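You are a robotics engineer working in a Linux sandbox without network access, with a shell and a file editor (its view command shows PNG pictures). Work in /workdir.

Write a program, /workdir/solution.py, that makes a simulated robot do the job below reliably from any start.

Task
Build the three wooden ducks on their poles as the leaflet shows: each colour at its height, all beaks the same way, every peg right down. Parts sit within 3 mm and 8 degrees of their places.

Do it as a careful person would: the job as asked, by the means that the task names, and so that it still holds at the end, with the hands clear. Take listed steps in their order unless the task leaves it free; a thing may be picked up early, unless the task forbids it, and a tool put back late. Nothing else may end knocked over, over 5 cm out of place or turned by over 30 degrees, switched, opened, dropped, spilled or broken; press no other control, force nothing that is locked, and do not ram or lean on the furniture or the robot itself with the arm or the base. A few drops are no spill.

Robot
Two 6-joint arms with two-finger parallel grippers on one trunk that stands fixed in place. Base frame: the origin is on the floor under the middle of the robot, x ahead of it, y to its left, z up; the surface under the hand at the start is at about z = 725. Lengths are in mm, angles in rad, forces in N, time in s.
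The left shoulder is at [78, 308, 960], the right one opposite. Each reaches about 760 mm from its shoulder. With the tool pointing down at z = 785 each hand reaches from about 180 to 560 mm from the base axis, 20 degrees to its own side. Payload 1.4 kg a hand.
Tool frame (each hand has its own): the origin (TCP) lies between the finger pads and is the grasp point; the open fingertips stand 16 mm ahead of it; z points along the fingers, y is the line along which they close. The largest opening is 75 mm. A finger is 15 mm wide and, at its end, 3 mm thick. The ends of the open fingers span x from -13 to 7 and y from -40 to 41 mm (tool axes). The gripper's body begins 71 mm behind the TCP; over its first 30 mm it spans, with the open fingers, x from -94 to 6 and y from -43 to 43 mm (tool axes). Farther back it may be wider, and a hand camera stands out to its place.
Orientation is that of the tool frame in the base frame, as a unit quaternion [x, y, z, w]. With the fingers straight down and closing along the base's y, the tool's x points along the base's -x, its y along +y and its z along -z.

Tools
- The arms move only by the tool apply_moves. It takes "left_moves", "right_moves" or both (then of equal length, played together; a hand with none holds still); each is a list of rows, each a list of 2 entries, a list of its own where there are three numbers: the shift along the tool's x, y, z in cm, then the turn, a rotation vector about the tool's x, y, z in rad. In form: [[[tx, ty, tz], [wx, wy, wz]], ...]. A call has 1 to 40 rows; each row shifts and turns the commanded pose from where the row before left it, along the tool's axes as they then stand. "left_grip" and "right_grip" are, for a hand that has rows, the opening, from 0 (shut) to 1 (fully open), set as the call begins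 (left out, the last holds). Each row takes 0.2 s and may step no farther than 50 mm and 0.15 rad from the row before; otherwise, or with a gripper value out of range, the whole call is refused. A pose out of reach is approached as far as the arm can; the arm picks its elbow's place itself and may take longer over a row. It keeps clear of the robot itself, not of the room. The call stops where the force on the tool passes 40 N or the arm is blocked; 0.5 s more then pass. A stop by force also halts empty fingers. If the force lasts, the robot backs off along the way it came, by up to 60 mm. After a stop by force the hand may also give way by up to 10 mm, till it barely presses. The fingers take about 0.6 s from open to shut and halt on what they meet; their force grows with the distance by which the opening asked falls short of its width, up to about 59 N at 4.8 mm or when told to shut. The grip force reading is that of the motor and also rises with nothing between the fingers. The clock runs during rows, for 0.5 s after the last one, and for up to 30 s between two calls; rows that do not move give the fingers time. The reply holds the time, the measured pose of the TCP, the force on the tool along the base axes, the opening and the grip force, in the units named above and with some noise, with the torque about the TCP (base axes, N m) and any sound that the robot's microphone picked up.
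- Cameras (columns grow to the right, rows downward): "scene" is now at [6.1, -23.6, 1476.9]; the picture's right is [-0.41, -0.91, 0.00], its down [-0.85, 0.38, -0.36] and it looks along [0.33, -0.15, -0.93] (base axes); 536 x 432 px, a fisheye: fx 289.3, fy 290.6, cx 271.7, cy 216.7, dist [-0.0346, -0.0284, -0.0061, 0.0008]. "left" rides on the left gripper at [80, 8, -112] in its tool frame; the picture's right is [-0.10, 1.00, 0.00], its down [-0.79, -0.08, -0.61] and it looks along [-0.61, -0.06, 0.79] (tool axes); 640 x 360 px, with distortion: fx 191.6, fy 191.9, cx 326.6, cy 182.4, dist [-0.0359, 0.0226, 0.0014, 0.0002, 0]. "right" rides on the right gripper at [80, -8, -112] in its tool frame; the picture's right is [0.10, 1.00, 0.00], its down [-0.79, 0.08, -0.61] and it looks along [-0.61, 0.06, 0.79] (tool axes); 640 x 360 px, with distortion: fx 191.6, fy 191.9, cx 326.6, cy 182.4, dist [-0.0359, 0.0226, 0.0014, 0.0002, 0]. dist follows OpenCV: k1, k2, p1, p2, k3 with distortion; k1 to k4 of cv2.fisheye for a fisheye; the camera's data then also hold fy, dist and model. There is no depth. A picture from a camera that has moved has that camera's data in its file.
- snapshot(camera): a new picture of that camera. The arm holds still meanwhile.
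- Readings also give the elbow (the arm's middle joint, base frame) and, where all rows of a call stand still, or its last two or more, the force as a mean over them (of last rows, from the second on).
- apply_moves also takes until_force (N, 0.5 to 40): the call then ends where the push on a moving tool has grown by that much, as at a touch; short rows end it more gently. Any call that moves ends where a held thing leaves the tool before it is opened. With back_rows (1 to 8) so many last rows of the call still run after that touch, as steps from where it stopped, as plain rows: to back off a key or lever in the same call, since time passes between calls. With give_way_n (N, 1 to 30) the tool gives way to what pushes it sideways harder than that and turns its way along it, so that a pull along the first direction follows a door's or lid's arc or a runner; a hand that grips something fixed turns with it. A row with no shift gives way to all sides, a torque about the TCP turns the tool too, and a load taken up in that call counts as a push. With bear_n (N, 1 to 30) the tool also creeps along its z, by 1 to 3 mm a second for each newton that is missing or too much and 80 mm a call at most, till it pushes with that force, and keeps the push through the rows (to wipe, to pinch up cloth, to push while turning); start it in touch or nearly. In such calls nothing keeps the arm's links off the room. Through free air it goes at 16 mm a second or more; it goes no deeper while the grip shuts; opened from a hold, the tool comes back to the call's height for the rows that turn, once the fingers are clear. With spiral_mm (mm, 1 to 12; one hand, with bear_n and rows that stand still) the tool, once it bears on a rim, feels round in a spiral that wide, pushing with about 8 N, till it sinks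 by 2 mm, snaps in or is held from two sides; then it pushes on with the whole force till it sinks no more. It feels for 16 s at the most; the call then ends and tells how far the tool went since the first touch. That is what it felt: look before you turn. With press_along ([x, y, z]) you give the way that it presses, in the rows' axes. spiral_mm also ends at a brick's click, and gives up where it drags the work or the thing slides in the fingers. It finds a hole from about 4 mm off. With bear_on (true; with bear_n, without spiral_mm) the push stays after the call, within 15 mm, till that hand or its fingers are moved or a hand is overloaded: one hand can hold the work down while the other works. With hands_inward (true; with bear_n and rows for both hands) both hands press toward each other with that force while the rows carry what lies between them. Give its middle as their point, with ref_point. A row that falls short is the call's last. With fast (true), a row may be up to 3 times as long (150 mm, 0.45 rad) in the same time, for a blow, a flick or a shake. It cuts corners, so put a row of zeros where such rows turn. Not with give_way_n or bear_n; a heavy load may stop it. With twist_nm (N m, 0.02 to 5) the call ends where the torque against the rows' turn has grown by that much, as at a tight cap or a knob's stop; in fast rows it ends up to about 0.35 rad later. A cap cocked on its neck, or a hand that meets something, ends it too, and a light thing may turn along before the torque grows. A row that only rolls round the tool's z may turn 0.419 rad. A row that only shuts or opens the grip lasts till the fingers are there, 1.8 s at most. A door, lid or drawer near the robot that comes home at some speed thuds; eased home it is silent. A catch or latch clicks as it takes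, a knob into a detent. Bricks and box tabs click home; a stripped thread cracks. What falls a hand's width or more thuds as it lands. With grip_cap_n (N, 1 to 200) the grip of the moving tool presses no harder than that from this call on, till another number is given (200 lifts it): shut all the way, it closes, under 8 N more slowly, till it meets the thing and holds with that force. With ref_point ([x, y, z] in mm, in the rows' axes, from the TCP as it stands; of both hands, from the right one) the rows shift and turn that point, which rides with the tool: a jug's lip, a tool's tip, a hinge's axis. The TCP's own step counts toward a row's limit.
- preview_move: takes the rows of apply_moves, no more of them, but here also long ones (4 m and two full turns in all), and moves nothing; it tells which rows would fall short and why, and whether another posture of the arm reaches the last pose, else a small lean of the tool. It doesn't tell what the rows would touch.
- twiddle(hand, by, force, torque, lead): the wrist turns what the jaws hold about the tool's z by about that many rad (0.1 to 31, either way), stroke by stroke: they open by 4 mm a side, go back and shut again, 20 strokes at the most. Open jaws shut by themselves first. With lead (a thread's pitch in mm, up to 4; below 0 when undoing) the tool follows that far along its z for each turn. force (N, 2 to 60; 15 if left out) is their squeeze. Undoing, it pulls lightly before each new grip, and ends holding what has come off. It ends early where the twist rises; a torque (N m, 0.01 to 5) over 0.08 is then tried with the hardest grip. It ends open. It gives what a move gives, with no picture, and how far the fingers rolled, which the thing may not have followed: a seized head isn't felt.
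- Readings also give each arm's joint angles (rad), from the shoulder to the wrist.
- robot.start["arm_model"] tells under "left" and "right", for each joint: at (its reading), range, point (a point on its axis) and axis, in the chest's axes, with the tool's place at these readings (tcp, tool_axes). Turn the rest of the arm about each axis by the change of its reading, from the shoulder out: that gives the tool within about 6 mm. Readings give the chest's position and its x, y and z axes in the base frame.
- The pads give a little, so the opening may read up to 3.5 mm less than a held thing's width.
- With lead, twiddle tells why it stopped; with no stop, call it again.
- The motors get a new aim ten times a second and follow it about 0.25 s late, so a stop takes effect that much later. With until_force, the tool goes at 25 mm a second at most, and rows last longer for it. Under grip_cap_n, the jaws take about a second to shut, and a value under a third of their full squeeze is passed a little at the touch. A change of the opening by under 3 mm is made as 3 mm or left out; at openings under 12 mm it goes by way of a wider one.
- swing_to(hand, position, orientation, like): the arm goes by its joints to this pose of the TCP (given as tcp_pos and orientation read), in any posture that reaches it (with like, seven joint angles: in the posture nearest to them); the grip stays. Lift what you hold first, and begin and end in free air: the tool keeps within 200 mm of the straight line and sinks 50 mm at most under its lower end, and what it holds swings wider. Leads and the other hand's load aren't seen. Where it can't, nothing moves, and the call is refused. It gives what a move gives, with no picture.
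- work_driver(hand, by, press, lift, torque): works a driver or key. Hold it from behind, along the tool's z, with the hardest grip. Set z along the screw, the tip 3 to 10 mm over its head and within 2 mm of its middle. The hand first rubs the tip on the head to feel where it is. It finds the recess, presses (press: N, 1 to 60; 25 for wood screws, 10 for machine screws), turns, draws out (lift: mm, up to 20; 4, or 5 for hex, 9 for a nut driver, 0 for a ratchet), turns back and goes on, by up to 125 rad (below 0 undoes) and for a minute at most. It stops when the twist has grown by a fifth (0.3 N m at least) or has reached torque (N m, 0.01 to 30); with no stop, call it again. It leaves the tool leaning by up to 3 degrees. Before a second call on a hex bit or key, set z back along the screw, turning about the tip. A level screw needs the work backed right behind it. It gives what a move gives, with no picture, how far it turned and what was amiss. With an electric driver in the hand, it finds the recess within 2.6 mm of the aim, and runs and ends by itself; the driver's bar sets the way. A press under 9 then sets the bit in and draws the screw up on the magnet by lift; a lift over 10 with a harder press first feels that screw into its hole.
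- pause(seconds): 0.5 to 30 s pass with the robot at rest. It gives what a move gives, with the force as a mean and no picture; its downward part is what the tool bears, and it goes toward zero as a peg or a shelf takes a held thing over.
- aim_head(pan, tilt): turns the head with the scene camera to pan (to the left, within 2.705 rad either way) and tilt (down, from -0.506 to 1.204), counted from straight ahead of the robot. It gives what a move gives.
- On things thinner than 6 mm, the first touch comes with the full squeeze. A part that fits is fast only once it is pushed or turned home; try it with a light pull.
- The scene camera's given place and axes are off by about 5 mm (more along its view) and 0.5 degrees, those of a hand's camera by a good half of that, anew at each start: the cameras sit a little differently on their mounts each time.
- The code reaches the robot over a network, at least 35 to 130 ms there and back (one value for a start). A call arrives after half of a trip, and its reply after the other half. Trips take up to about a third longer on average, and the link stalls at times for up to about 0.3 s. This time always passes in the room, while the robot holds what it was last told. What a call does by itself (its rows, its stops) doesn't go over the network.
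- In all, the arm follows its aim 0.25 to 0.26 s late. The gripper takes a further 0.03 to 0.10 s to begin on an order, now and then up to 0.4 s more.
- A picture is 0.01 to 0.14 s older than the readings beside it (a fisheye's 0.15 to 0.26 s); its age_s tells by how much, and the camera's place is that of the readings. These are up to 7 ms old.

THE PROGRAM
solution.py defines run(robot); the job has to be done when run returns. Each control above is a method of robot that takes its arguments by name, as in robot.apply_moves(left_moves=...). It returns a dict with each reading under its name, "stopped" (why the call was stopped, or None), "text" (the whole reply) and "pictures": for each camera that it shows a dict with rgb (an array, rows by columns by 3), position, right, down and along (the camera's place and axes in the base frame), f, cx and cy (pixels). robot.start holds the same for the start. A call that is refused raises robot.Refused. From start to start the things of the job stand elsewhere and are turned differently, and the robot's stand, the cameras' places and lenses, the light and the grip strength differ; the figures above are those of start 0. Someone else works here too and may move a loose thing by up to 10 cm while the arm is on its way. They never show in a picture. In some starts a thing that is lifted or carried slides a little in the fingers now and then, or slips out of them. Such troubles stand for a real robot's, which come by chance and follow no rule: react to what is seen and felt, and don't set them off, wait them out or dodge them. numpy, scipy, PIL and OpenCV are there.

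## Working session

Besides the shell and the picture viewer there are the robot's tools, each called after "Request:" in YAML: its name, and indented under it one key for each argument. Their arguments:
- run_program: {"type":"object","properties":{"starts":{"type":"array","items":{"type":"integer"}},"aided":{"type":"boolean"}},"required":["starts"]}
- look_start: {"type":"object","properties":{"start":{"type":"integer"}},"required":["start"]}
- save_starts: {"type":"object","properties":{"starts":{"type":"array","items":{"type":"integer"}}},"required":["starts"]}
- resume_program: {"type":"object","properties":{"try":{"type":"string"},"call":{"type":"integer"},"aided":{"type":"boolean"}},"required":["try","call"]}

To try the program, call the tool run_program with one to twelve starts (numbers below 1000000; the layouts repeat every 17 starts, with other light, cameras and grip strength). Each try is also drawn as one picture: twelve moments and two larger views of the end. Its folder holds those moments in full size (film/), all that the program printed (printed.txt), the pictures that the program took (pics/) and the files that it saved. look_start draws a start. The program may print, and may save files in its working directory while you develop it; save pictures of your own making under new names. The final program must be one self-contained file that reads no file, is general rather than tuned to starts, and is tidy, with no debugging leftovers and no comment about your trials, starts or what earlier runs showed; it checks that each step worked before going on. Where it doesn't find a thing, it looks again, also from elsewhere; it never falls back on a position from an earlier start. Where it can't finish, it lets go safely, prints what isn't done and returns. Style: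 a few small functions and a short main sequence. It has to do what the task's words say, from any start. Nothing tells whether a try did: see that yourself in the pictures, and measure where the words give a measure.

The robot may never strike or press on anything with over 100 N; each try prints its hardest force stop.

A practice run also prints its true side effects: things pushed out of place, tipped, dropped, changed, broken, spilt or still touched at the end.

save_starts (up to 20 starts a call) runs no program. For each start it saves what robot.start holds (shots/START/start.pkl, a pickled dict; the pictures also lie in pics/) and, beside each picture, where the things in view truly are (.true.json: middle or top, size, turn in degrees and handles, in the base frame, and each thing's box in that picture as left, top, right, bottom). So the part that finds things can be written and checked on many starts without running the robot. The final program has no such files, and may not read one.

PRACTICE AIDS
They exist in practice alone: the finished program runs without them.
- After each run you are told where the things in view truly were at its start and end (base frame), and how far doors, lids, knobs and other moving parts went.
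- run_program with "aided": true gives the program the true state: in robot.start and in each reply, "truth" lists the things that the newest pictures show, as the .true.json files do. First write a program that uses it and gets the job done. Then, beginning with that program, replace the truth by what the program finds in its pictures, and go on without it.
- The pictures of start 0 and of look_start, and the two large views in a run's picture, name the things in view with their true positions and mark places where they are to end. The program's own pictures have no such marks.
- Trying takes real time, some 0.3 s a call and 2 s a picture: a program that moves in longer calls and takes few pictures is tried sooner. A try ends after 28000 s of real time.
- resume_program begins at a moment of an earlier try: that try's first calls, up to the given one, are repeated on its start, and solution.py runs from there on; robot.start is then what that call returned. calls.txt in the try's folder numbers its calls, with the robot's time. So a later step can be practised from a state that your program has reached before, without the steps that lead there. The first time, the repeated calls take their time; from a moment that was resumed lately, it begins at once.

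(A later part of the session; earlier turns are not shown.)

```bash
cd /workdir && cat exp.py lib.py fin.py feas.py
```

```text
import lib
from lib import *
D=np.radians
lib.note=log
class Rec:
    def __init__(s,r): s.r=r;s.start=r.start;s.Refused=r.Refused;s.last=dict(r.start);s.n=0;s.calls=0;s.truth=None
    def __getattr__(s,k):
        def f(**kw):
            o=getattr(s.r,k)(**kw);s.calls+=1
            if o.get('stopped'): log('STOP',k,o['stopped'])
            for l in o.get('text','').split('\n') if k!='snapshot' else ():
                if not l.startswith(('time_s','left_','right_','chest','head pan')) and 'joints allow' not in l: log('TEXT',s.calls,l[:200])
            if k=='snapshot':
                c=kw['camera'];p=dict(o['pictures'][c]);p['read']={k:v for k,v in s.last.items() if k not in('pictures','text')};p['cam']=c;p['truth']=s.truth=o.get('truth')
                pickle.dump(p,open(f'shot{s.n:03d}.pkl','wb'));s.n+=1
            else: s.last.update(o)
            return o
        return f
REC=[]
_look=Bench.look
def look(s,arms,*a,**k):
    dump_state(s,(arms,a,k),f'st{s.robot.n:03d}.pkl')
    b=[x.where() for x in arms];t0=time.process_time();sc=_look(s,arms,*a,**k);n=s.robot.n-len(arms)
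    log('    shot',n,''.join(x.name[0] for x in arms),*[(x.where()[:3,3]-p[:3,3]).round(1) for x,p in zip(arms,b)],' '.join('%s %.2f'%(t.name[:8],v) for t,v in sc.items() if t in a or (v==v and (t is s.felt or t is s.stand))),'t %.1f'%(time.process_time()-t0))
    for j,(x,v) in enumerate(zip(arms,s.views)):
        REC.append(dict(i=n+j,arm=x.name,cam=v.pose,felt=s.felt.where(),things=[(t.name,t.where(),t.parent and t.parent.name,sc.get(t)) for t in s.things()],hands=[h[1] for h in v.hands],errors=x.errors))
        cv2.imwrite(f'o{n+j:03d}.jpg',draw(v,[s.felt]+s.things(),s.things()),[1,80])
    return sc
Bench.look=look

_fr=Bench.follow_route
def fr(s,arm,*a,**k):
    _fr(s,arm,*a,**k);d=arm.joints-arm.aim
    if abs(d).max()>.04: log('DEV',arm.name,d*1000)
Bench.follow_route=fr
def main(robot):
    import traceback
    r=Rec(robot);t0=time.time()
    try: lib.run(r)
    except Exception: log(traceback.format_exc());builtins.print(traceback.format_exc()[-300:])
    pickle.dump(REC,open('rec.pkl','wb'));log('END calls',r.calls,'shots',r.n,'real %d'%(time.time()-t0),'time',r.last.get('time_s'),'cpu %d'%time.process_time(),'MB',__import__('resource').getrusage(0).ru_maxrss//1024)
def resume(robot,run,i,first=None):
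    import traceback
    r=Rec(robot);t0=time.time();b,_=load_state(run,i);b.robot=r;r.n=i
    for a in b.arms: a.robot=r
    for p in b.parts: p.mended=getattr(p,'mended',0)
    try:
        if first: first(b)
        b.persist(b.work);b.persist(b.withdraw);builtins.print('open',[s[0] for s in b.open_seats()])
    except Exception: log(traceback.format_exc());builtins.print(traceback.format_exc()[-300:])
    pickle.dump(REC,open('rec.pkl','wb'));log('END calls',r.calls,'real %d'%(time.time()-t0))
import glob,sys,pickle,builtins,os,time
sys.path.insert(0,'/workdir')
for f in sorted(glob.glob('/workdir/src/*.py')): exec(compile(open(f).read(),f,'exec'))
np.set_printoptions(precision=2,suppress=True,linewidth=190)
from plot import *
def log(*a): builtins.print(*a,file=open('log.txt','a'))
def draw(view,things,solids,sc=2):
    im=cv2.resize(np.clip(view.image[:,:,::-1],0,255).astype(np.uint8),None,fx=sc,fy=sc,interpolation=cv2.INTER_CUBIC).copy()
    for t in things:
        o=Outline(view,t.shape,t.where(),view.hands*(t.name!='finger')+[(s.shape,s.where(),s.blur) for s in solids if s is not t])
        for u in (view.project(o.point,t.where())+.5)*sc-.5: cv2.circle(im,tuple(np.round(u*16).astype(int)),9,(255,0,255) if t.name!='finger' else (0,255,255),-1,cv2.LINE_AA,4)
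    return im
def load(run,i): return pickle.load(open(glob.glob(f'/workdir/runs/{run}')[0]+f'/shot{i:03d}.pkl','rb'))
import io
def _reg():
    r={n:v for n,v in globals().items() if isinstance(v,Shape)}
    for n,k in KINDS.items(): r['K'+n]=k;r['S'+n]=k.shape
    for s in FINGERS: r['F%d'%s]=FINGERS[s]
    return r
def dump_state(b,extra,path):
    ids={id(v):n for n,v in _reg().items()};ids[id(b.robot)]='robot'
    class P(pickle.Pickler):
        def persistent_id(s,o): return 'view' if isinstance(o,View) else ids.get(id(o))
    P(open(path,'wb')).dump((b,extra))
def load_state(run,i):
    """the builder just before shot i, and (arms, watched, options) of that look; the robot gives the saved shots"""
    class R:
        n=i;calls=0
        def snapshot(s,camera): p=load(run,s.n);s.n+=1;assert p['cam']==camera;return {'pictures':{camera:p}}
    reg=dict(_reg(),robot=R(),view=None)
    class U(pickle.Unpickler):
        def persistent_load(s,k): return reg[k]
    return U(open(glob.glob(f'/workdir/runs/{run}')[0]+f'/st{i:03d}.pkl','rb')).load()
from lib import *
for run in sorted(sum([glob.glob('runs/'+a+'*') for a in sys.argv[1:]],[])):
    n=len(glob.glob(run+'/shot*.pkl'));best=None
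    for i in range(n-1,max(n-14,0),-1):
        T=load(run[5:],i)['truth'] or []
        if any('stand' in t['name'] for t in T) and (best is None or len(T)>len(best)): best=T
    if not best: print(run,'none');continue
    s=[t for t in best if 'stand' in t['name']][0];M=inverse(shift(s['centre'])@turn(Z,np.radians(s['yaw']+90)))
    out=[]
    for hy,dz in((97.2,0),(0,60),(-97.2,30)):
        for nm,y,z in(('pole',0,50+dz/2),('body',-6,101+dz),('neck',20,127.3+dz),('head',28.3,154+dz)):
            c=[(apply(M,np.array(t['centre']))-(0,hy+y,z),t) for t in best if nm in t['name']]
            d,t=min(c,key=lambda r:np.linalg.norm(r[0])) if c else (np.ones(3)*99,None)
            out.append('-' if np.linalg.norm(d)>12 else '%d,%d,%d%s'%(*np.round(d),'t%d'%t['tilt'] if t['tilt']%180 else ''))
        out.append('|')
    print(run[5:].ljust(12),' '.join(out))
# how much of the bench's front a lying part can be picked from
from lib import *
def scene(sx,sy,level):
    b,_=load_state('035_start1',82)
    for a in b.arms: a.errors[:]=0
    off=(inverse(b.felt.where())@b.stand.where())[:3,3]
    b.stand.pose=shift(sx,sy,734);b.felt.pose=shift(sx-round(off[0]),sy-round(off[1]),734)
    for p in b.parts: p.pose=p.parent=p.seat=p.ghost=None
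    for k in range(3*level):
        n,base,seat=b.open_seats()[0];p=[p for p in b.lost() if p.name==n][0];p.parent,p.pose,p.seat=base,seat,seat
    return b
if __name__=='__main__':
  FLIP=turn(X,np.pi);rng=np.random.default_rng(1)
  for sx,sy in [(610,35),(610,-115),(460,35)]:
    for level,rests in ((1,dict(up=[UPRIGHT],side=[ON_LEFT,ON_RIGHT])),(2,dict(side=[ON_LEFT])),(3,dict(up=[UPRIGHT],side=[ON_LEFT,ON_RIGHT],flip=[FLIP]))):
        if str(level) not in sys.argv[1]: continue
        b=scene(sx,sy,level);n,base,seat=b.open_seats()[2];kind=[p for p in b.lost() if p.name==n][0].kind
        t0=time.time();ob=b.obstacles();plan=Plan(b.arms,kind,base.where()@seat,b.obstacles(under=base))
        for _ in range(3): plan.extend(free_rests(kind,b.felt.where(),plan.obstacles,rng))
        t1=time.time()-t0
        for name,R in rests.items():
            N=250;xy=rng.uniform((-135,-390,0),(10,390,0),(N,3))
            P=kind.lowered(b.felt.where()@shift(xy)@turn(Z,rng.uniform(-np.pi,np.pi,N))@np.array(R)[rng.integers(len(R),size=N)]@shift(-kind.shape.centre),734)
            balls=shape_balls(kind.shape,np.eye(4));g=ob.gaps(apply(P,balls[:,:3]),balls[:,3])[1];P,xy,g=P[g>5],xy[g>5],g[g>5]
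            c=np.min([plan.pick_costs(a,P,ob,slice(None)).min((1,2)) for a in b.arms],0);bad=~np.isfinite(c);keep=plan.held;plan.held={a:np.minimum(h,9) for a,h in keep.items()}
            c2=np.min([plan.pick_costs(a,P,ob,slice(None)).min((1,2)) for a in b.arms],0);plan.held=keep;n0=bad.sum();bad=~np.isfinite(c2)
            print(sx,sy,n,name,'bad %d any %d/%d'%(n0,bad.sum(),len(c)),'by x',[f'{bad[m].mean():.2f}' for m in (xy[:,0]<-90,(xy[:,0]>=-90)&(xy[:,0]<-40),xy[:,0]>=-40)],'far from things %.2f'%bad[g>=29].mean(),'med %.1f'%np.median(c) ,'t %.0f'%t1,flush=True)
```

```bash
cd /workdir && cat src/a_geom.py src/b_shapes.py src/e_arm.py
```

```text
import contextlib
import copy
import functools
import itertools

import cv2
import numpy as np
from scipy.linalg import block_diag
from scipy.spatial import ConvexHull
from scipy.spatial.distance import cdist
from scipy.spatial.transform import Rotation

# ---------------------------------------------------------------- rigid motions (mm, rad)

X, Y, Z = np.eye(3)


def unit(v):
    return v / (np.linalg.norm(v, axis=-1, keepdims=True) + 1e-12)


def shift(x, y=None, z=None):
    """The pose that shifts by a vector (or by many vectors)."""
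    p = np.asarray(x if y is None else (x, y, z), float)
    pose = np.tile(np.eye(4), p.shape[:-1] + (1, 1))
    pose[..., :3, 3] = p
    return pose


def turn(axis, angle=1.0):
    """The pose that turns about an axis by an angle (or by many angles)."""
    vector = np.asarray(angle, float)[..., None] * np.asarray(axis, float)
    pose = np.tile(np.eye(4), vector.shape[:-1] + (1, 1))
    pose[..., :3, :3] = Rotation.from_rotvec(vector.reshape(-1, 3)).as_matrix().reshape(vector.shape + (3,))
    return pose


def inverse(pose):
    return np.linalg.inv(pose)


def apply(pose, points):
    return np.asarray(points, float) @ np.swapaxes(pose[..., :3, :3], -1, -2) + (
        pose[:3, 3] if pose.ndim == 2 else pose[..., None, :3, 3])


def step_pose(step):
    """The pose of a small step: three shifts, then a rotation vector."""
    return shift(step[:3]) @ turn(step[3:])


def step_between(a, b):
    d = inverse(a) @ b
    return np.r_[d[:3, 3], Rotation.from_matrix(d[:3, :3]).as_rotvec()]


def adjoint(pose):
    """Carries a small step from a pose's own axes to those of its parent."""
    r = pose[:3, :3]
    return np.block([[r, np.cross(pose[:3, 3], r.T).T], [np.zeros((3, 3)), r]])


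def heading(pose):
    return np.arctan2(pose[1, 0], pose[0, 0])


# ---------------------------------------------------------------- the arms' kinematics

JOINT_LOW = np.array([-2.583, -1.536, 0.035, -1.536, 0.035, -2.059])
JOINT_HIGH = np.array([3.019, 2.059, 3.054, 1.536, 3.107, 2.059])
POINT_DOWN = np.diag([-1.0, 1, -1, 1])
WRIST_IN_TOOL = np.array([-44, 0, -166.3])
HAND_ENDS = np.array([(0, 0, 0), (83, 0, -116), (-80, 0, -76)])


def shoulder(side):
    return np.array([60.0, 300 * side, 960])


def link_frames(side, q):
    """The frames of the six joints and of the tool; side is 1 for the left arm, -1 for the right."""
    q = np.moveaxis(np.asarray(q, float), -1, 0)
    links = [shift(shoulder(side)) @ turn(Z, -side * q[0]),
             shift(20, 0, 0) @ turn(Y, q[1]),
             shift(0, 0, 264) @ turn(Y, q[2] - np.pi / 2),
             shift(245, 0, 60) @ turn(Y, q[3] - np.pi / 2),
             shift(0, 0, -74) @ turn(X, side * (q[4] - np.pi / 2)),
             turn(Z, side * q[5]),
             POINT_DOWN @ shift(-WRIST_IN_TOOL)]
    return list(itertools.accumulate(links, np.matmul))


def tool_pose(side, q):
    return link_frames(side, q)[-1]


def joint_jacobian(side, q):
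    """The tool's step, in the base's axes and about its origin, for a turn of each joint."""
    frames = link_frames(side, q)
    axes = [f[:3, :3] @ a for f, a in zip(frames, (-side * Z, Y, Y, Y, side * X, side * Z))]
    return np.array([np.r_[np.cross(f[:3, 3], a), a] for f, a in zip(frames, axes)]).T


def solve_joints(side, pose):
    """Joint angles for tool poses, and the room left to the nearest limit or to the arm itself (below 0: out of reach)."""
    wrist = pose[..., :3, :3] @ WRIST_IN_TOOL + pose[..., :3, 3] - shoulder(side)
    bearing = np.arctan2(wrist[..., 1], wrist[..., 0])
    a = turn(Z, -bearing) @ pose @ POINT_DOWN
    pitch = np.arctan2(a[..., 0, 2], a[..., 2, 2])
    out = np.hypot(wrist[..., 0], wrist[..., 1]) - 20 + 74 * np.sin(pitch)
    up = wrist[..., 2] + 74 * np.cos(pitch)
    upper, fore, span = 264, np.hypot(245, 60), np.hypot(out, up)
    bend = np.arccos(np.clip((span ** 2 - upper ** 2 - fore ** 2) / (2 * upper * fore), -1, 1))
    lift = np.arctan2(out, up) - np.arctan2(fore * np.sin(bend), upper + fore * np.cos(bend))
    elbow = bend + np.arctan2(60, 245)
    q = np.stack([-side * bearing, lift, elbow, (pitch - lift - elbow + 2 * np.pi) % (2 * np.pi) - np.pi,
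                  np.pi / 2 - side * np.arcsin(np.clip(a[..., 1, 2], -1, 1)),
                  side * np.arctan2(a[..., 1, 0], a[..., 1, 1])], -1)
    along = np.stack([np.sin(lift) * np.cos(bearing), np.sin(lift) * np.sin(bearing), np.cos(lift)], -1)[..., None, :]
    hand = apply(pose, HAND_ENDS) - shoulder(side)
    folded = np.linalg.norm(hand - along * np.clip((hand * along).sum(-1, keepdims=True), 0, upper), axis=-1).min(-1)
    return q, np.min([(q - JOINT_LOW).min(-1), (JOINT_HIGH - q).min(-1), (upper + fore - span) / 100, (folded - 100) / 100], 0)


def leaning(yaw, lean):
    """The tool pointing down, leant forward and then turned about the vertical."""
    return turn(Z, yaw) @ turn(Y, -np.asarray(lean)) @ POINT_DOWN

# ---------------------------------------------------------------- shapes

class Shape:
    """A solid made of convex pieces, with points along every edge that a picture can show."""

    def __init__(self, pieces, marks=(), spacing=1.5, rounding=0.0):
        self.pieces, self.rounding = [np.asarray(p, float) for p in pieces], rounding
        hulls = [ConvexHull(p) for p in self.pieces]
        self.planes = [np.unique(h.equations.round(6), axis=0) for h in hulls]
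        edges = [(*h.points[np.intersect1d(h.simplices[i], h.simplices[j])], h.equations[i, :3], h.equations[j, :3])
                 for h in hulls for i, near in enumerate(h.neighbors) for j in near[near > i]
                 if h.equations[i, :3] @ h.equations[j, :3] < 0.9999]
        edges += [(a, b, normal, normal) for loop, normal in marks for a, b in zip(loop, np.roll(loop, -1, 0))]
        rows = []
        for a, b, n1, n2 in edges:
            count = max(1, round(np.linalg.norm(b - a) / spacing))
            rows += [(a + (b - a) * (k + 0.5) / count, (b - a) / count, n1, n2) for k in range(count)]
        point, along, n1, n2 = np.moveaxis(np.array(rows), 1, 0)
        bend = (n1 * n2).sum(1)
        beyond = [point + 0.05 * a - 0.02 * unit(b - bend[:, None] * a) for a, b in ((n1, n2), (n2, n1))]
        real = (self.distance(beyond[0]) > 0) & (self.distance(beyond[1]) > 0)
        self.point, self.along, self.n1, self.n2 = point[real], along[real], n1[real], n2[real]
        self.sharp = ((bend < 0.6) | (bend > 0.99999))[real]
        self.corners = np.vstack(self.pieces)
        self.low, self.high = self.corners.min(0), self.corners.max(0)
        self.centre = (self.low + self.high) / 2
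        self.radius = np.linalg.norm(self.corners - self.centre, axis=1).max()

    def distance(self, points):
        """A lower bound of the points' distance from the solid; below 0 inside it."""
        return np.min([(points @ p[:, :3].T + p[:, 3]).max(-1) for p in self.planes], 0)

    def hides(self, points, eye, grow=-0.05):
        """Which points the solid hides from an eye."""
        hidden = np.zeros(len(points), bool)
        sight = eye - points
        t = np.clip(((self.centre - points) * sight).sum(1) / (sight * sight).sum(1), 0, 1)
        near = np.linalg.norm(points + sight * t[:, None] - self.centre, axis=1) < self.radius + 2 * abs(grow)
        for planes in self.planes if near.any() else ():
            a = points[near] @ planes[:, :3].T + planes[:, 3] - grow
            b = planes[:, :3] @ eye + planes[:, 3] - grow
            t = a / np.where(a == b, 1e-9, a - b)
            enters = np.where(a > 0, np.where(b > 0, 2, t), 0).max(1)
            leaves = np.where(b > 0, np.where(a > 0, -1, t), 1).min(1)
            hidden[near] |= enters < leaves
        return hidden

    def edges_seen(self, eye):
        """The edge points that an eye sees: their numbers, their places and which lie on the outline."""
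        front1, front2 = (((eye - self.point) * n).sum(1) > 0 for n in (self.n1, self.n2))
        index = np.flatnonzero((front1 != front2) | (front1 & self.sharp))
        index = index[~self.hides(self.point[index], eye)]
        rim, n1, n2, point = (front1 != front2)[index], self.n1[index], self.n2[index], self.point[index]
        grazing = np.cross(self.along[index], eye - point)
        bulge = unit(np.where(rim[:, None], grazing * (grazing * (n1 + n2)).sum(1, keepdims=True), n1 + n2))
        return index, point + self.rounding * (bulge - (n1 + n2) / np.maximum(1 + (n1 * n2).sum(1), 0.7)[:, None]), rim


def box(xs, ys, zs):
    return np.array(list(itertools.product(xs, ys, zs)), float)


def slab(profile, width):
    return np.array([(x, y, z) for x, z in profile for y in (-width / 2, width / 2)], float)


def square(x, y, z, width):
    return np.array([(-1, -1, 0), (1, -1, 0), (1, 1, 0), (-1, 1, 0)]) * width / 2 + (x, y, z)


def rod_shape(diameter, length, peg):
    """A round rod with a square peg at either end; its frame lies in the lower shoulder."""
    top = length - 2 * peg
    shaft = [(diameter / 2 * np.cos(a), diameter / 2 * np.sin(a), z) for a in np.arange(24) * np.pi / 12 for z in (0, top)]
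    pegs = [np.vstack([square(0, 0, root - way, PEG_WIDTH), square(0, 0, root + way * (peg - CHAMFER), PEG_WIDTH),
                       square(0, 0, root + way * peg, PEG_WIDTH - 2 * CHAMFER)]) for root, way in ((0, -1), (top, 1))]
    return Shape([shaft] + pegs)


def finger_shape(side):
    """A finger whose pad lies in the plane y = 0."""
    shape = Shape([[(x, side * y, z) for z, xs, ys in pair for x in xs for y in ys]
                   for pair in zip(FINGER_SECTIONS, FINGER_SECTIONS[1:])])
    shape.sharp[:] = False
    return shape


# ---------------------------------------------------------------- the kit and the gripper

TABLE_Z, FELT_Z = 725.0, 734.0
POLE_PEG, NECK_PEG, PEG_WIDTH, CHAMFER, HOLE_WIDTH = 12.0, 10.0, 8.0, 1.0, 8.6
STAND_HEIGHT, RACK_HEIGHT = 30.0, 14.0
STAND_HOLES, RACK_HOLES = (-97.2, 0.0, 97.2), (-60.0, 0.0, 60.0)
RACKS_ON_BOARD = (-100, -280, 0), (-25, -280, 0)
NECK_HOLE = (20.0, 0.0, 23.3)

FELT = Shape([box((-141, 141), (-406, 406), (-0.03, 0))], spacing=5)
BOARD = Shape([box((-145, 145), (-410, 410), (TABLE_Z - FELT_Z, 0))], spacing=50)
SURROUNDS = Shape([box((195, 500), (-700, 700), (-10, 400)), box((-120, 200), (-900, -560), (-50, 72)),
                   box((110, 200), (-900, -615), (0, 220)), box((-120, 200), (-900, -740), (0, 300)),
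                   box((80, 200), (560, 900), (-50, 60))], spacing=500)
ROOM = Shape([box((-300, 178), (-400, 400), (0, 883)), box((-300, 80), (-387, 387), (0, 971))]
             + [box((-300, 1000), (700 * side, 900 * side), (0, 1500)) for side in (1, -1)], spacing=2000)
CLUTTER = Shape([box((-200, 200), (-550, 550), (-10, 75)), box((-150, 25), (-395, -165), (0, 185))], spacing=500)
STAND = Shape([box((-45, 45), (-145, 145), (0, STAND_HEIGHT))],
              [(square(0, y, STAND_HEIGHT, HOLE_WIDTH), Z) for y in STAND_HOLES], spacing=3)
RACK = Shape([box((-18, 18), (-85, 85), (0, RACK_HEIGHT))], spacing=3)
BODY = Shape([slab([(-20.9, 0), (28.8, 0), (36.5, 6.7), (37.8, 12.5), (36.7, 17.8), (31.15, 23.3), (-13.7, 23.3),
                    (-36.7, 9.95)], 21.8),
              slab([(-20.9, 0), (-13.7, 23.3), (-30.6, 24.4), (-36.7, 9.95)], 21.8),
              slab([(-36.7, 9.95), (-30.6, 24.4), (-49.6, 31.9)], 21.8)],
             [(square(*NECK_HOLE, HOLE_WIDTH), Z), (square(0, 0, 0, HOLE_WIDTH), -Z)], rounding=0.45)
HEAD = Shape([slab([(-11.95, 0), (11.6, 0), (13.7, 9.9), (6.4, 19.56), (-7.2, 19.56), (-14, 11.75)], 17.8),
              slab([(11, 1.9), (30.2, 3.7), (29.45, 6.5), (11, 11)], 9.7)],
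             [(square(0, 0, 0, HOLE_WIDTH), -Z)], rounding=0.4)

FINGERTIP = 15.1
FINGER_SECTIONS = [(FINGERTIP, (-5.3, 6.5), (0, 2.8)), (-11.5, (-28, 6.4), (0.6, 7.7)), (-42, (-49.5, 6.4), (1, 20.4)),
                   (-53, (-63, 7), (1.5, 23.8))]
FINGERS = {side: finger_shape(side) for side in (-1, 1)}
PALM = Shape([box((-94, 8), (-62, 62), (-70, -52)), box((-94, 8), (-43, 43), (-170, -70))], spacing=50)

# ---------------------------------------------------------------- the arms

JOINT_PLAY = np.array([2.5, 2, 2, 3, 3, 3]) / 1000
JOINT_DRAG = np.array([4.5, 12.5, 8, 5, 9, 8]) / 1000
JOINT_STIFFNESS = np.array([80, 80, 80, 10, 10, 10]) * 1000


class Mishap(Exception):
    """A step did not go as it should."""


class NoWay(Mishap):
    """No way was found, and nothing has moved."""


class Arm:
    """An arm with its gripper and camera.

    errors: joint zeros, passing joint errors and the shoulder's step; halted: whether its last move broke off;
    tried: the tool poses that it has made for since a part was last set."""

    def __init__(self, robot, belief, name, side):
        self.robot, self.belief, self.name, self.side = robot, belief, name, side
        self.errors, self.slot, self.joints = np.zeros(18), None, None
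        self.sag, self.sway, self.hold, self.halted, self.tried = np.zeros(6), None, 0, False, []
        self.fingers = [Thing("finger", FINGERS[s], parent=self, blur=1) for s in (-1, 1)]
        self.palm = Thing("palm", PALM, np.eye(4), self, blur=1)
        belief.reset(self, np.r_[[0.04] * 6, JOINT_PLAY, [8] * 3, [0.015] * 3])
        self.read(robot.start)
        self.aim = self.joints
        self.parking = solve_joints(side, shift(220, 480 * side, 1000) @ leaning(0.5 * side, 0))[0]
        self.camera = Thing("camera", None, inverse(self.pose) @ View(robot.start["pictures"][name]).pose, self)
        belief.reset(self.camera, [2.2, 2.2, 4, 0.005, 0.005, 0.005])

    def read(self, reply):
        self.pose = shift(reply[self.name + "_tcp_pos"])
        self.pose[:3, :3] = Rotation.from_quat(reply[self.name + "_orientation"]).as_matrix()
        self.width, self.posture = reply[self.name + "_width"], list(reply[self.name + "_joint angles"])
        for finger, side in zip(self.fingers, (-1, 1)):
            finger.pose = shift(0, side * self.width / 2, 0)
        before, self.joints = self.joints, solve_joints(self.side, self.pose)[0]
        if before is not None:
            keep = 0.97 * np.exp(-2 * np.linalg.norm(self.joints - before))
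            self.errors[6:12] *= keep
            for j in range(6):
                self.belief.fade(self.slot.start + 6 + j, keep, JOINT_PLAY[j])

    def correct(self, change):
        self.errors = self.errors + change

    def mounting(self):
        return shift(shoulder(self.side)) @ step_pose(self.errors[12:]) @ shift(-shoulder(self.side))

    def true_joints(self):
        return self.joints + self.errors[:6] + self.errors[6:12]

    def where(self):
        """The tool's true pose."""
        return self.mounting() @ tool_pose(self.side, self.true_joints())

    def locate(self, size):
        by_joint = adjoint(self.mounting()) @ joint_jacobian(self.side, self.true_joints())
        follows = np.zeros((6, size))
        follows[:, self.slot] = np.c_[by_joint, by_joint, adjoint(shift(shoulder(self.side)))]
        return self.where(), follows

    def joints_for(self, pose):
        """The joint readings at which the tool truly has a pose, and the room left to the nearest limit."""
        q, room = solve_joints(self.side, inverse(self.mounting()) @ pose)
        q = q - self.errors[:6] - self.errors[6:12]
        return q, np.minimum(room, np.minimum(q - JOINT_LOW, JOINT_HIGH - q).min(-1))

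    def swing(self, joints):
        """Goes through free air to joint angles and so makes the robot's aim known."""
        pose, self.aim, self.halted = tool_pose(self.side, joints), self.joints, False
        with contextlib.suppress(self.robot.Refused):
            self.read(self.robot.swing_to(hand=self.name, position=pose[:3, 3].tolist(), like=self.posture,
                                          orientation=Rotation.from_matrix(pose[:3, :3]).as_quat().tolist()))
            self.aim = joints

    def play(self, path, opening=None, **options):
        """Sends the aim through joint angles, in as many rows as that takes."""
        aims = [self.aim]
        for joints in path:
            joints = np.clip(joints, JOINT_LOW + 0.005, JOINT_HIGH - 0.005)
            for count in itertools.count(1):
                leg = np.linspace(aims[-1], joints, count + 1)
                poses = tool_pose(self.side, leg)
                steps = np.array([step_between(a, b) for a, b in zip(poses, poses[1:])]).reshape(-1, 2, 3)
                if (np.linalg.norm(steps, axis=2) < (30, 0.13)).all():
                    break
            aims += list(leg[1:])
        poses = tool_pose(self.side, aims)
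        rows = [(step_between(a, b).reshape(2, 3) * [[0.1], [1]]).tolist() for a, b in zip(poses, poses[1:])]
        if opening is not None:
            options[self.name + "_grip"] = float(np.clip(opening / 75, 0, 1))
        self.halted = True
        for first in range(0, len(rows), 40):
            reply = self.robot.apply_moves(**{self.name + "_moves": rows[first:first + 40]}, **options)
            self.read(reply)
            if reply["stopped"] or "out of reach" in reply["text"] or abs(self.joints - aims[first:][:41][-1]).max() > 0.15:
                raise Mishap(f"the {self.name} arm did not get there: {reply['stopped'] or 'it fell short'}")
        self.aim, self.halted = aims[-1], False

    def glide(self, pose, pace=6.0):
        """Goes straight to a true pose, pace mm a row, to within a few mm."""
        start = self.where()
        step = step_between(start, pose)
        count = int(np.ceil(max(np.linalg.norm(step[:3]), 150 * np.linalg.norm(step[3:]), 1) / pace))
        path = self.joints_for(np.array([start @ step_pose(step * k / count) for k in range(count + 1)]))[0]
        lead = self.sag + JOINT_DRAG * np.clip((path[-1] - path[0]) / 0.004, -1, 1)
        self.play(list(path[1:] + lead) + [path[-1] + lead])

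    def run_up(self, pose, back):
        """The change of the joints that shifts the tool from a pose by a vector."""
        return np.subtract(*self.joints_for(np.array([shift(back) @ pose, pose]))[0])

    def stroke(self, pose, run_up, learn=1.0, sway=0.02):
        """Comes to a true pose with a run-up, alike each time, so that friction and weight always hold back
        the same angles; the aim is led by what they held back before."""
        goal = self.joints_for(pose)[0]
        if self.sway is None:
            self.sway = np.where(run_up > 0, 1, -1)
        end = goal + self.sag - self.sway * JOINT_DRAG
        self.play([end + run_up] * 2 + [end + 1.6 * run_up + sway * self.sway] * 2 + [end + run_up] * 2
                  + [end + run_up * share for share in (0.8, 0.6, 0.4, 0.25, 0.1, 0, 0)])
        self.sag = np.clip(self.sag + learn * (goal - self.joints), -0.04, 0.04)

    def give(self, point):
        """The lead of the soft joints by which a point of the hand presses straight down with 1 N, and how far
        that lead moves the point in free air."""
        jacobian = joint_jacobian(self.side, self.true_joints())
        at_point = jacobian[:3] + np.cross(jacobian[3:].T, point).T
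        lead = -at_point[2] / JOINT_STIFFNESS
        return lead, at_point @ lead

    def lean_on(self, lead):
        """Slowly adds a lead to the aim; the joints that needn't turn stay stuck where they are."""
        self.play(self.aim + np.minimum(np.arange(1, 7) / 5, 1)[:, None] * lead)

    def stir(self, pose, lead, radius, turns=1, twist=0.0, point=0 * X):
        """Aims at a true pose with a lead, circles round it and twists to and fro about a point, which frees what friction holds."""
        share = np.linspace(0, 1, 8 * turns + 4)[1:, None]
        angle = (2 * turns + 0.75) * np.pi * share
        circles = radius * ramp(share, -0.1, 0.25) * ramp(share, 1, 0.85) * (np.cos(angle) * X + np.sin(angle) * Y)
        path = self.joints_for(shift(circles + point) @ turn(Z, twist * np.sin(2 * np.pi * share[:, 0])) @ shift(-point) @ pose)[0]
        drag = JOINT_DRAG * np.clip(np.gradient(path, axis=0) / 0.002, -1, 1) * (share < 1)
        rest = ramp(share, 0.5, 0) * (self.aim - path[-1] - self.sag - lead)
        self.play(path + self.sag + lead + drag + rest)

    def grip(self, opening, **options):
        self.play([self.aim] * 3, opening, **options)

    def photograph(self):
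        return View(self.robot.snapshot(camera=self.name)["pictures"][self.name], self.camera)
```

```bash
cd /workdir && grep -n "cannot be brought" -B3 -A3 runs/045_start97/log.txt | cut -c1-200 | head -120
```

```text
402-  seat [ 1.08 -0.23 -8.61] [-1.02 -2.52  0.13]
403-    shot 223 lr [-0.1  0.2  0. ] [ 0.8  0.1 -0.4] felt 0.77 stand 0.85 head 0.87 t 0.7
404-  after 0.87 [ 0.11 -0.03  0.56  0.02 -0.03  1.21]
405:MISHAP the head cannot be brought to its place call 531
406-      again head 0.65 -> 0.78 79 -> 88
407-    shot 225 l [-1.5 -1.5  1.9] felt 0.98 stand 0.89 head 0.65 t 1.6
408-    shot 226 l [ 0.  -1.5  0.4] felt 0.99 stand 0.81 head 0.82 t 0.5
409:MISHAP the head cannot be brought to its place call 537
410-    shot 227 l [0.2 0.1 0.5] felt 0.89 stand 0.76 head 0.82 t 0.5
411-    shot 228 l [ 1.2 -0.5  0.8] felt 0.94 stand 0.88 head 0.81 t 0.6
412:MISHAP the head cannot be brought to its place call 542
413-      again stand 0.68 -> 0.79 64 -> 73
414-    shot 229 l [-0.6 -1.2 -0.2] felt 1.00 stand 0.68 head 0.76 t 1.0
415-    shot 230 l [-0.2  0.9  0.2] felt 1.00 stand 0.73 head 0.84 t 0.2
416:MISHAP the head cannot be brought to its place call 547
417-    shot 231 l [0.7 0.2 0.6] felt 1.00 stand 0.71 head 0.81 t 0.3
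418-    shot 232 l [ 0.5 -2.3  0.6] felt 1.00 head 0.81 t 0.2
419:MISHAP the head cannot be brought to its place call 552
420-    shot 233 l [-0.4  0.  -0.7] felt 0.96 stand 0.92 head 0.79 t 0.5
421-    shot 234 l [-0.2  0.2  0.7] felt 1.00 head 0.76 t 0.3
422:MISHAP the head cannot be brought to its place call 557
423-      again stand 0.64 -> 0.82 42 -> 47
424-    shot 235 l [ 0.1  0.8 -0.4] felt 1.00 stand 0.64 head 0.85 t 0.4
425-    shot 236 l [-0.5 -0.8 -0.4] felt 0.99 stand 0.82 head 0.82 t 0.6
426:MISHAP the head cannot be brought to its place call 562
427-    shot 237 l [ 0.2  0.8 -0.5] felt 0.97 stand 0.73 head 0.85 t 0.3
428-      again stand 0.57 -> 0.79 69 -> 84
429-      again head 0.61 -> 0.77 72 -> 89
430-    shot 238 l [-0.6 -0.9  0. ] felt 0.99 stand 0.74 head 0.77 t 1.7
431:MISHAP the head cannot be brought to its place call 567
432-    shot 239 l [ 0.  -0.  -0.2] felt 0.86 stand 0.84 head 0.86 t 0.3
433-    shot 240 l [-0.2 -1.2  0.7] felt 1.00 stand 0.73 head 0.77 t 0.3
434:MISHAP the head cannot be brought to its place call 572
435-    shot 241 l [0.9 0.1 0.5] felt 1.00 stand 0.75 head 0.82 t 0.4
436-      again stand 0.43 -> 0.74 21 -> 45
437-    shot 242 l [ 0.6  0.4 -0.3] felt 1.00 stand 0.74 head 0.78 t 0.5
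```

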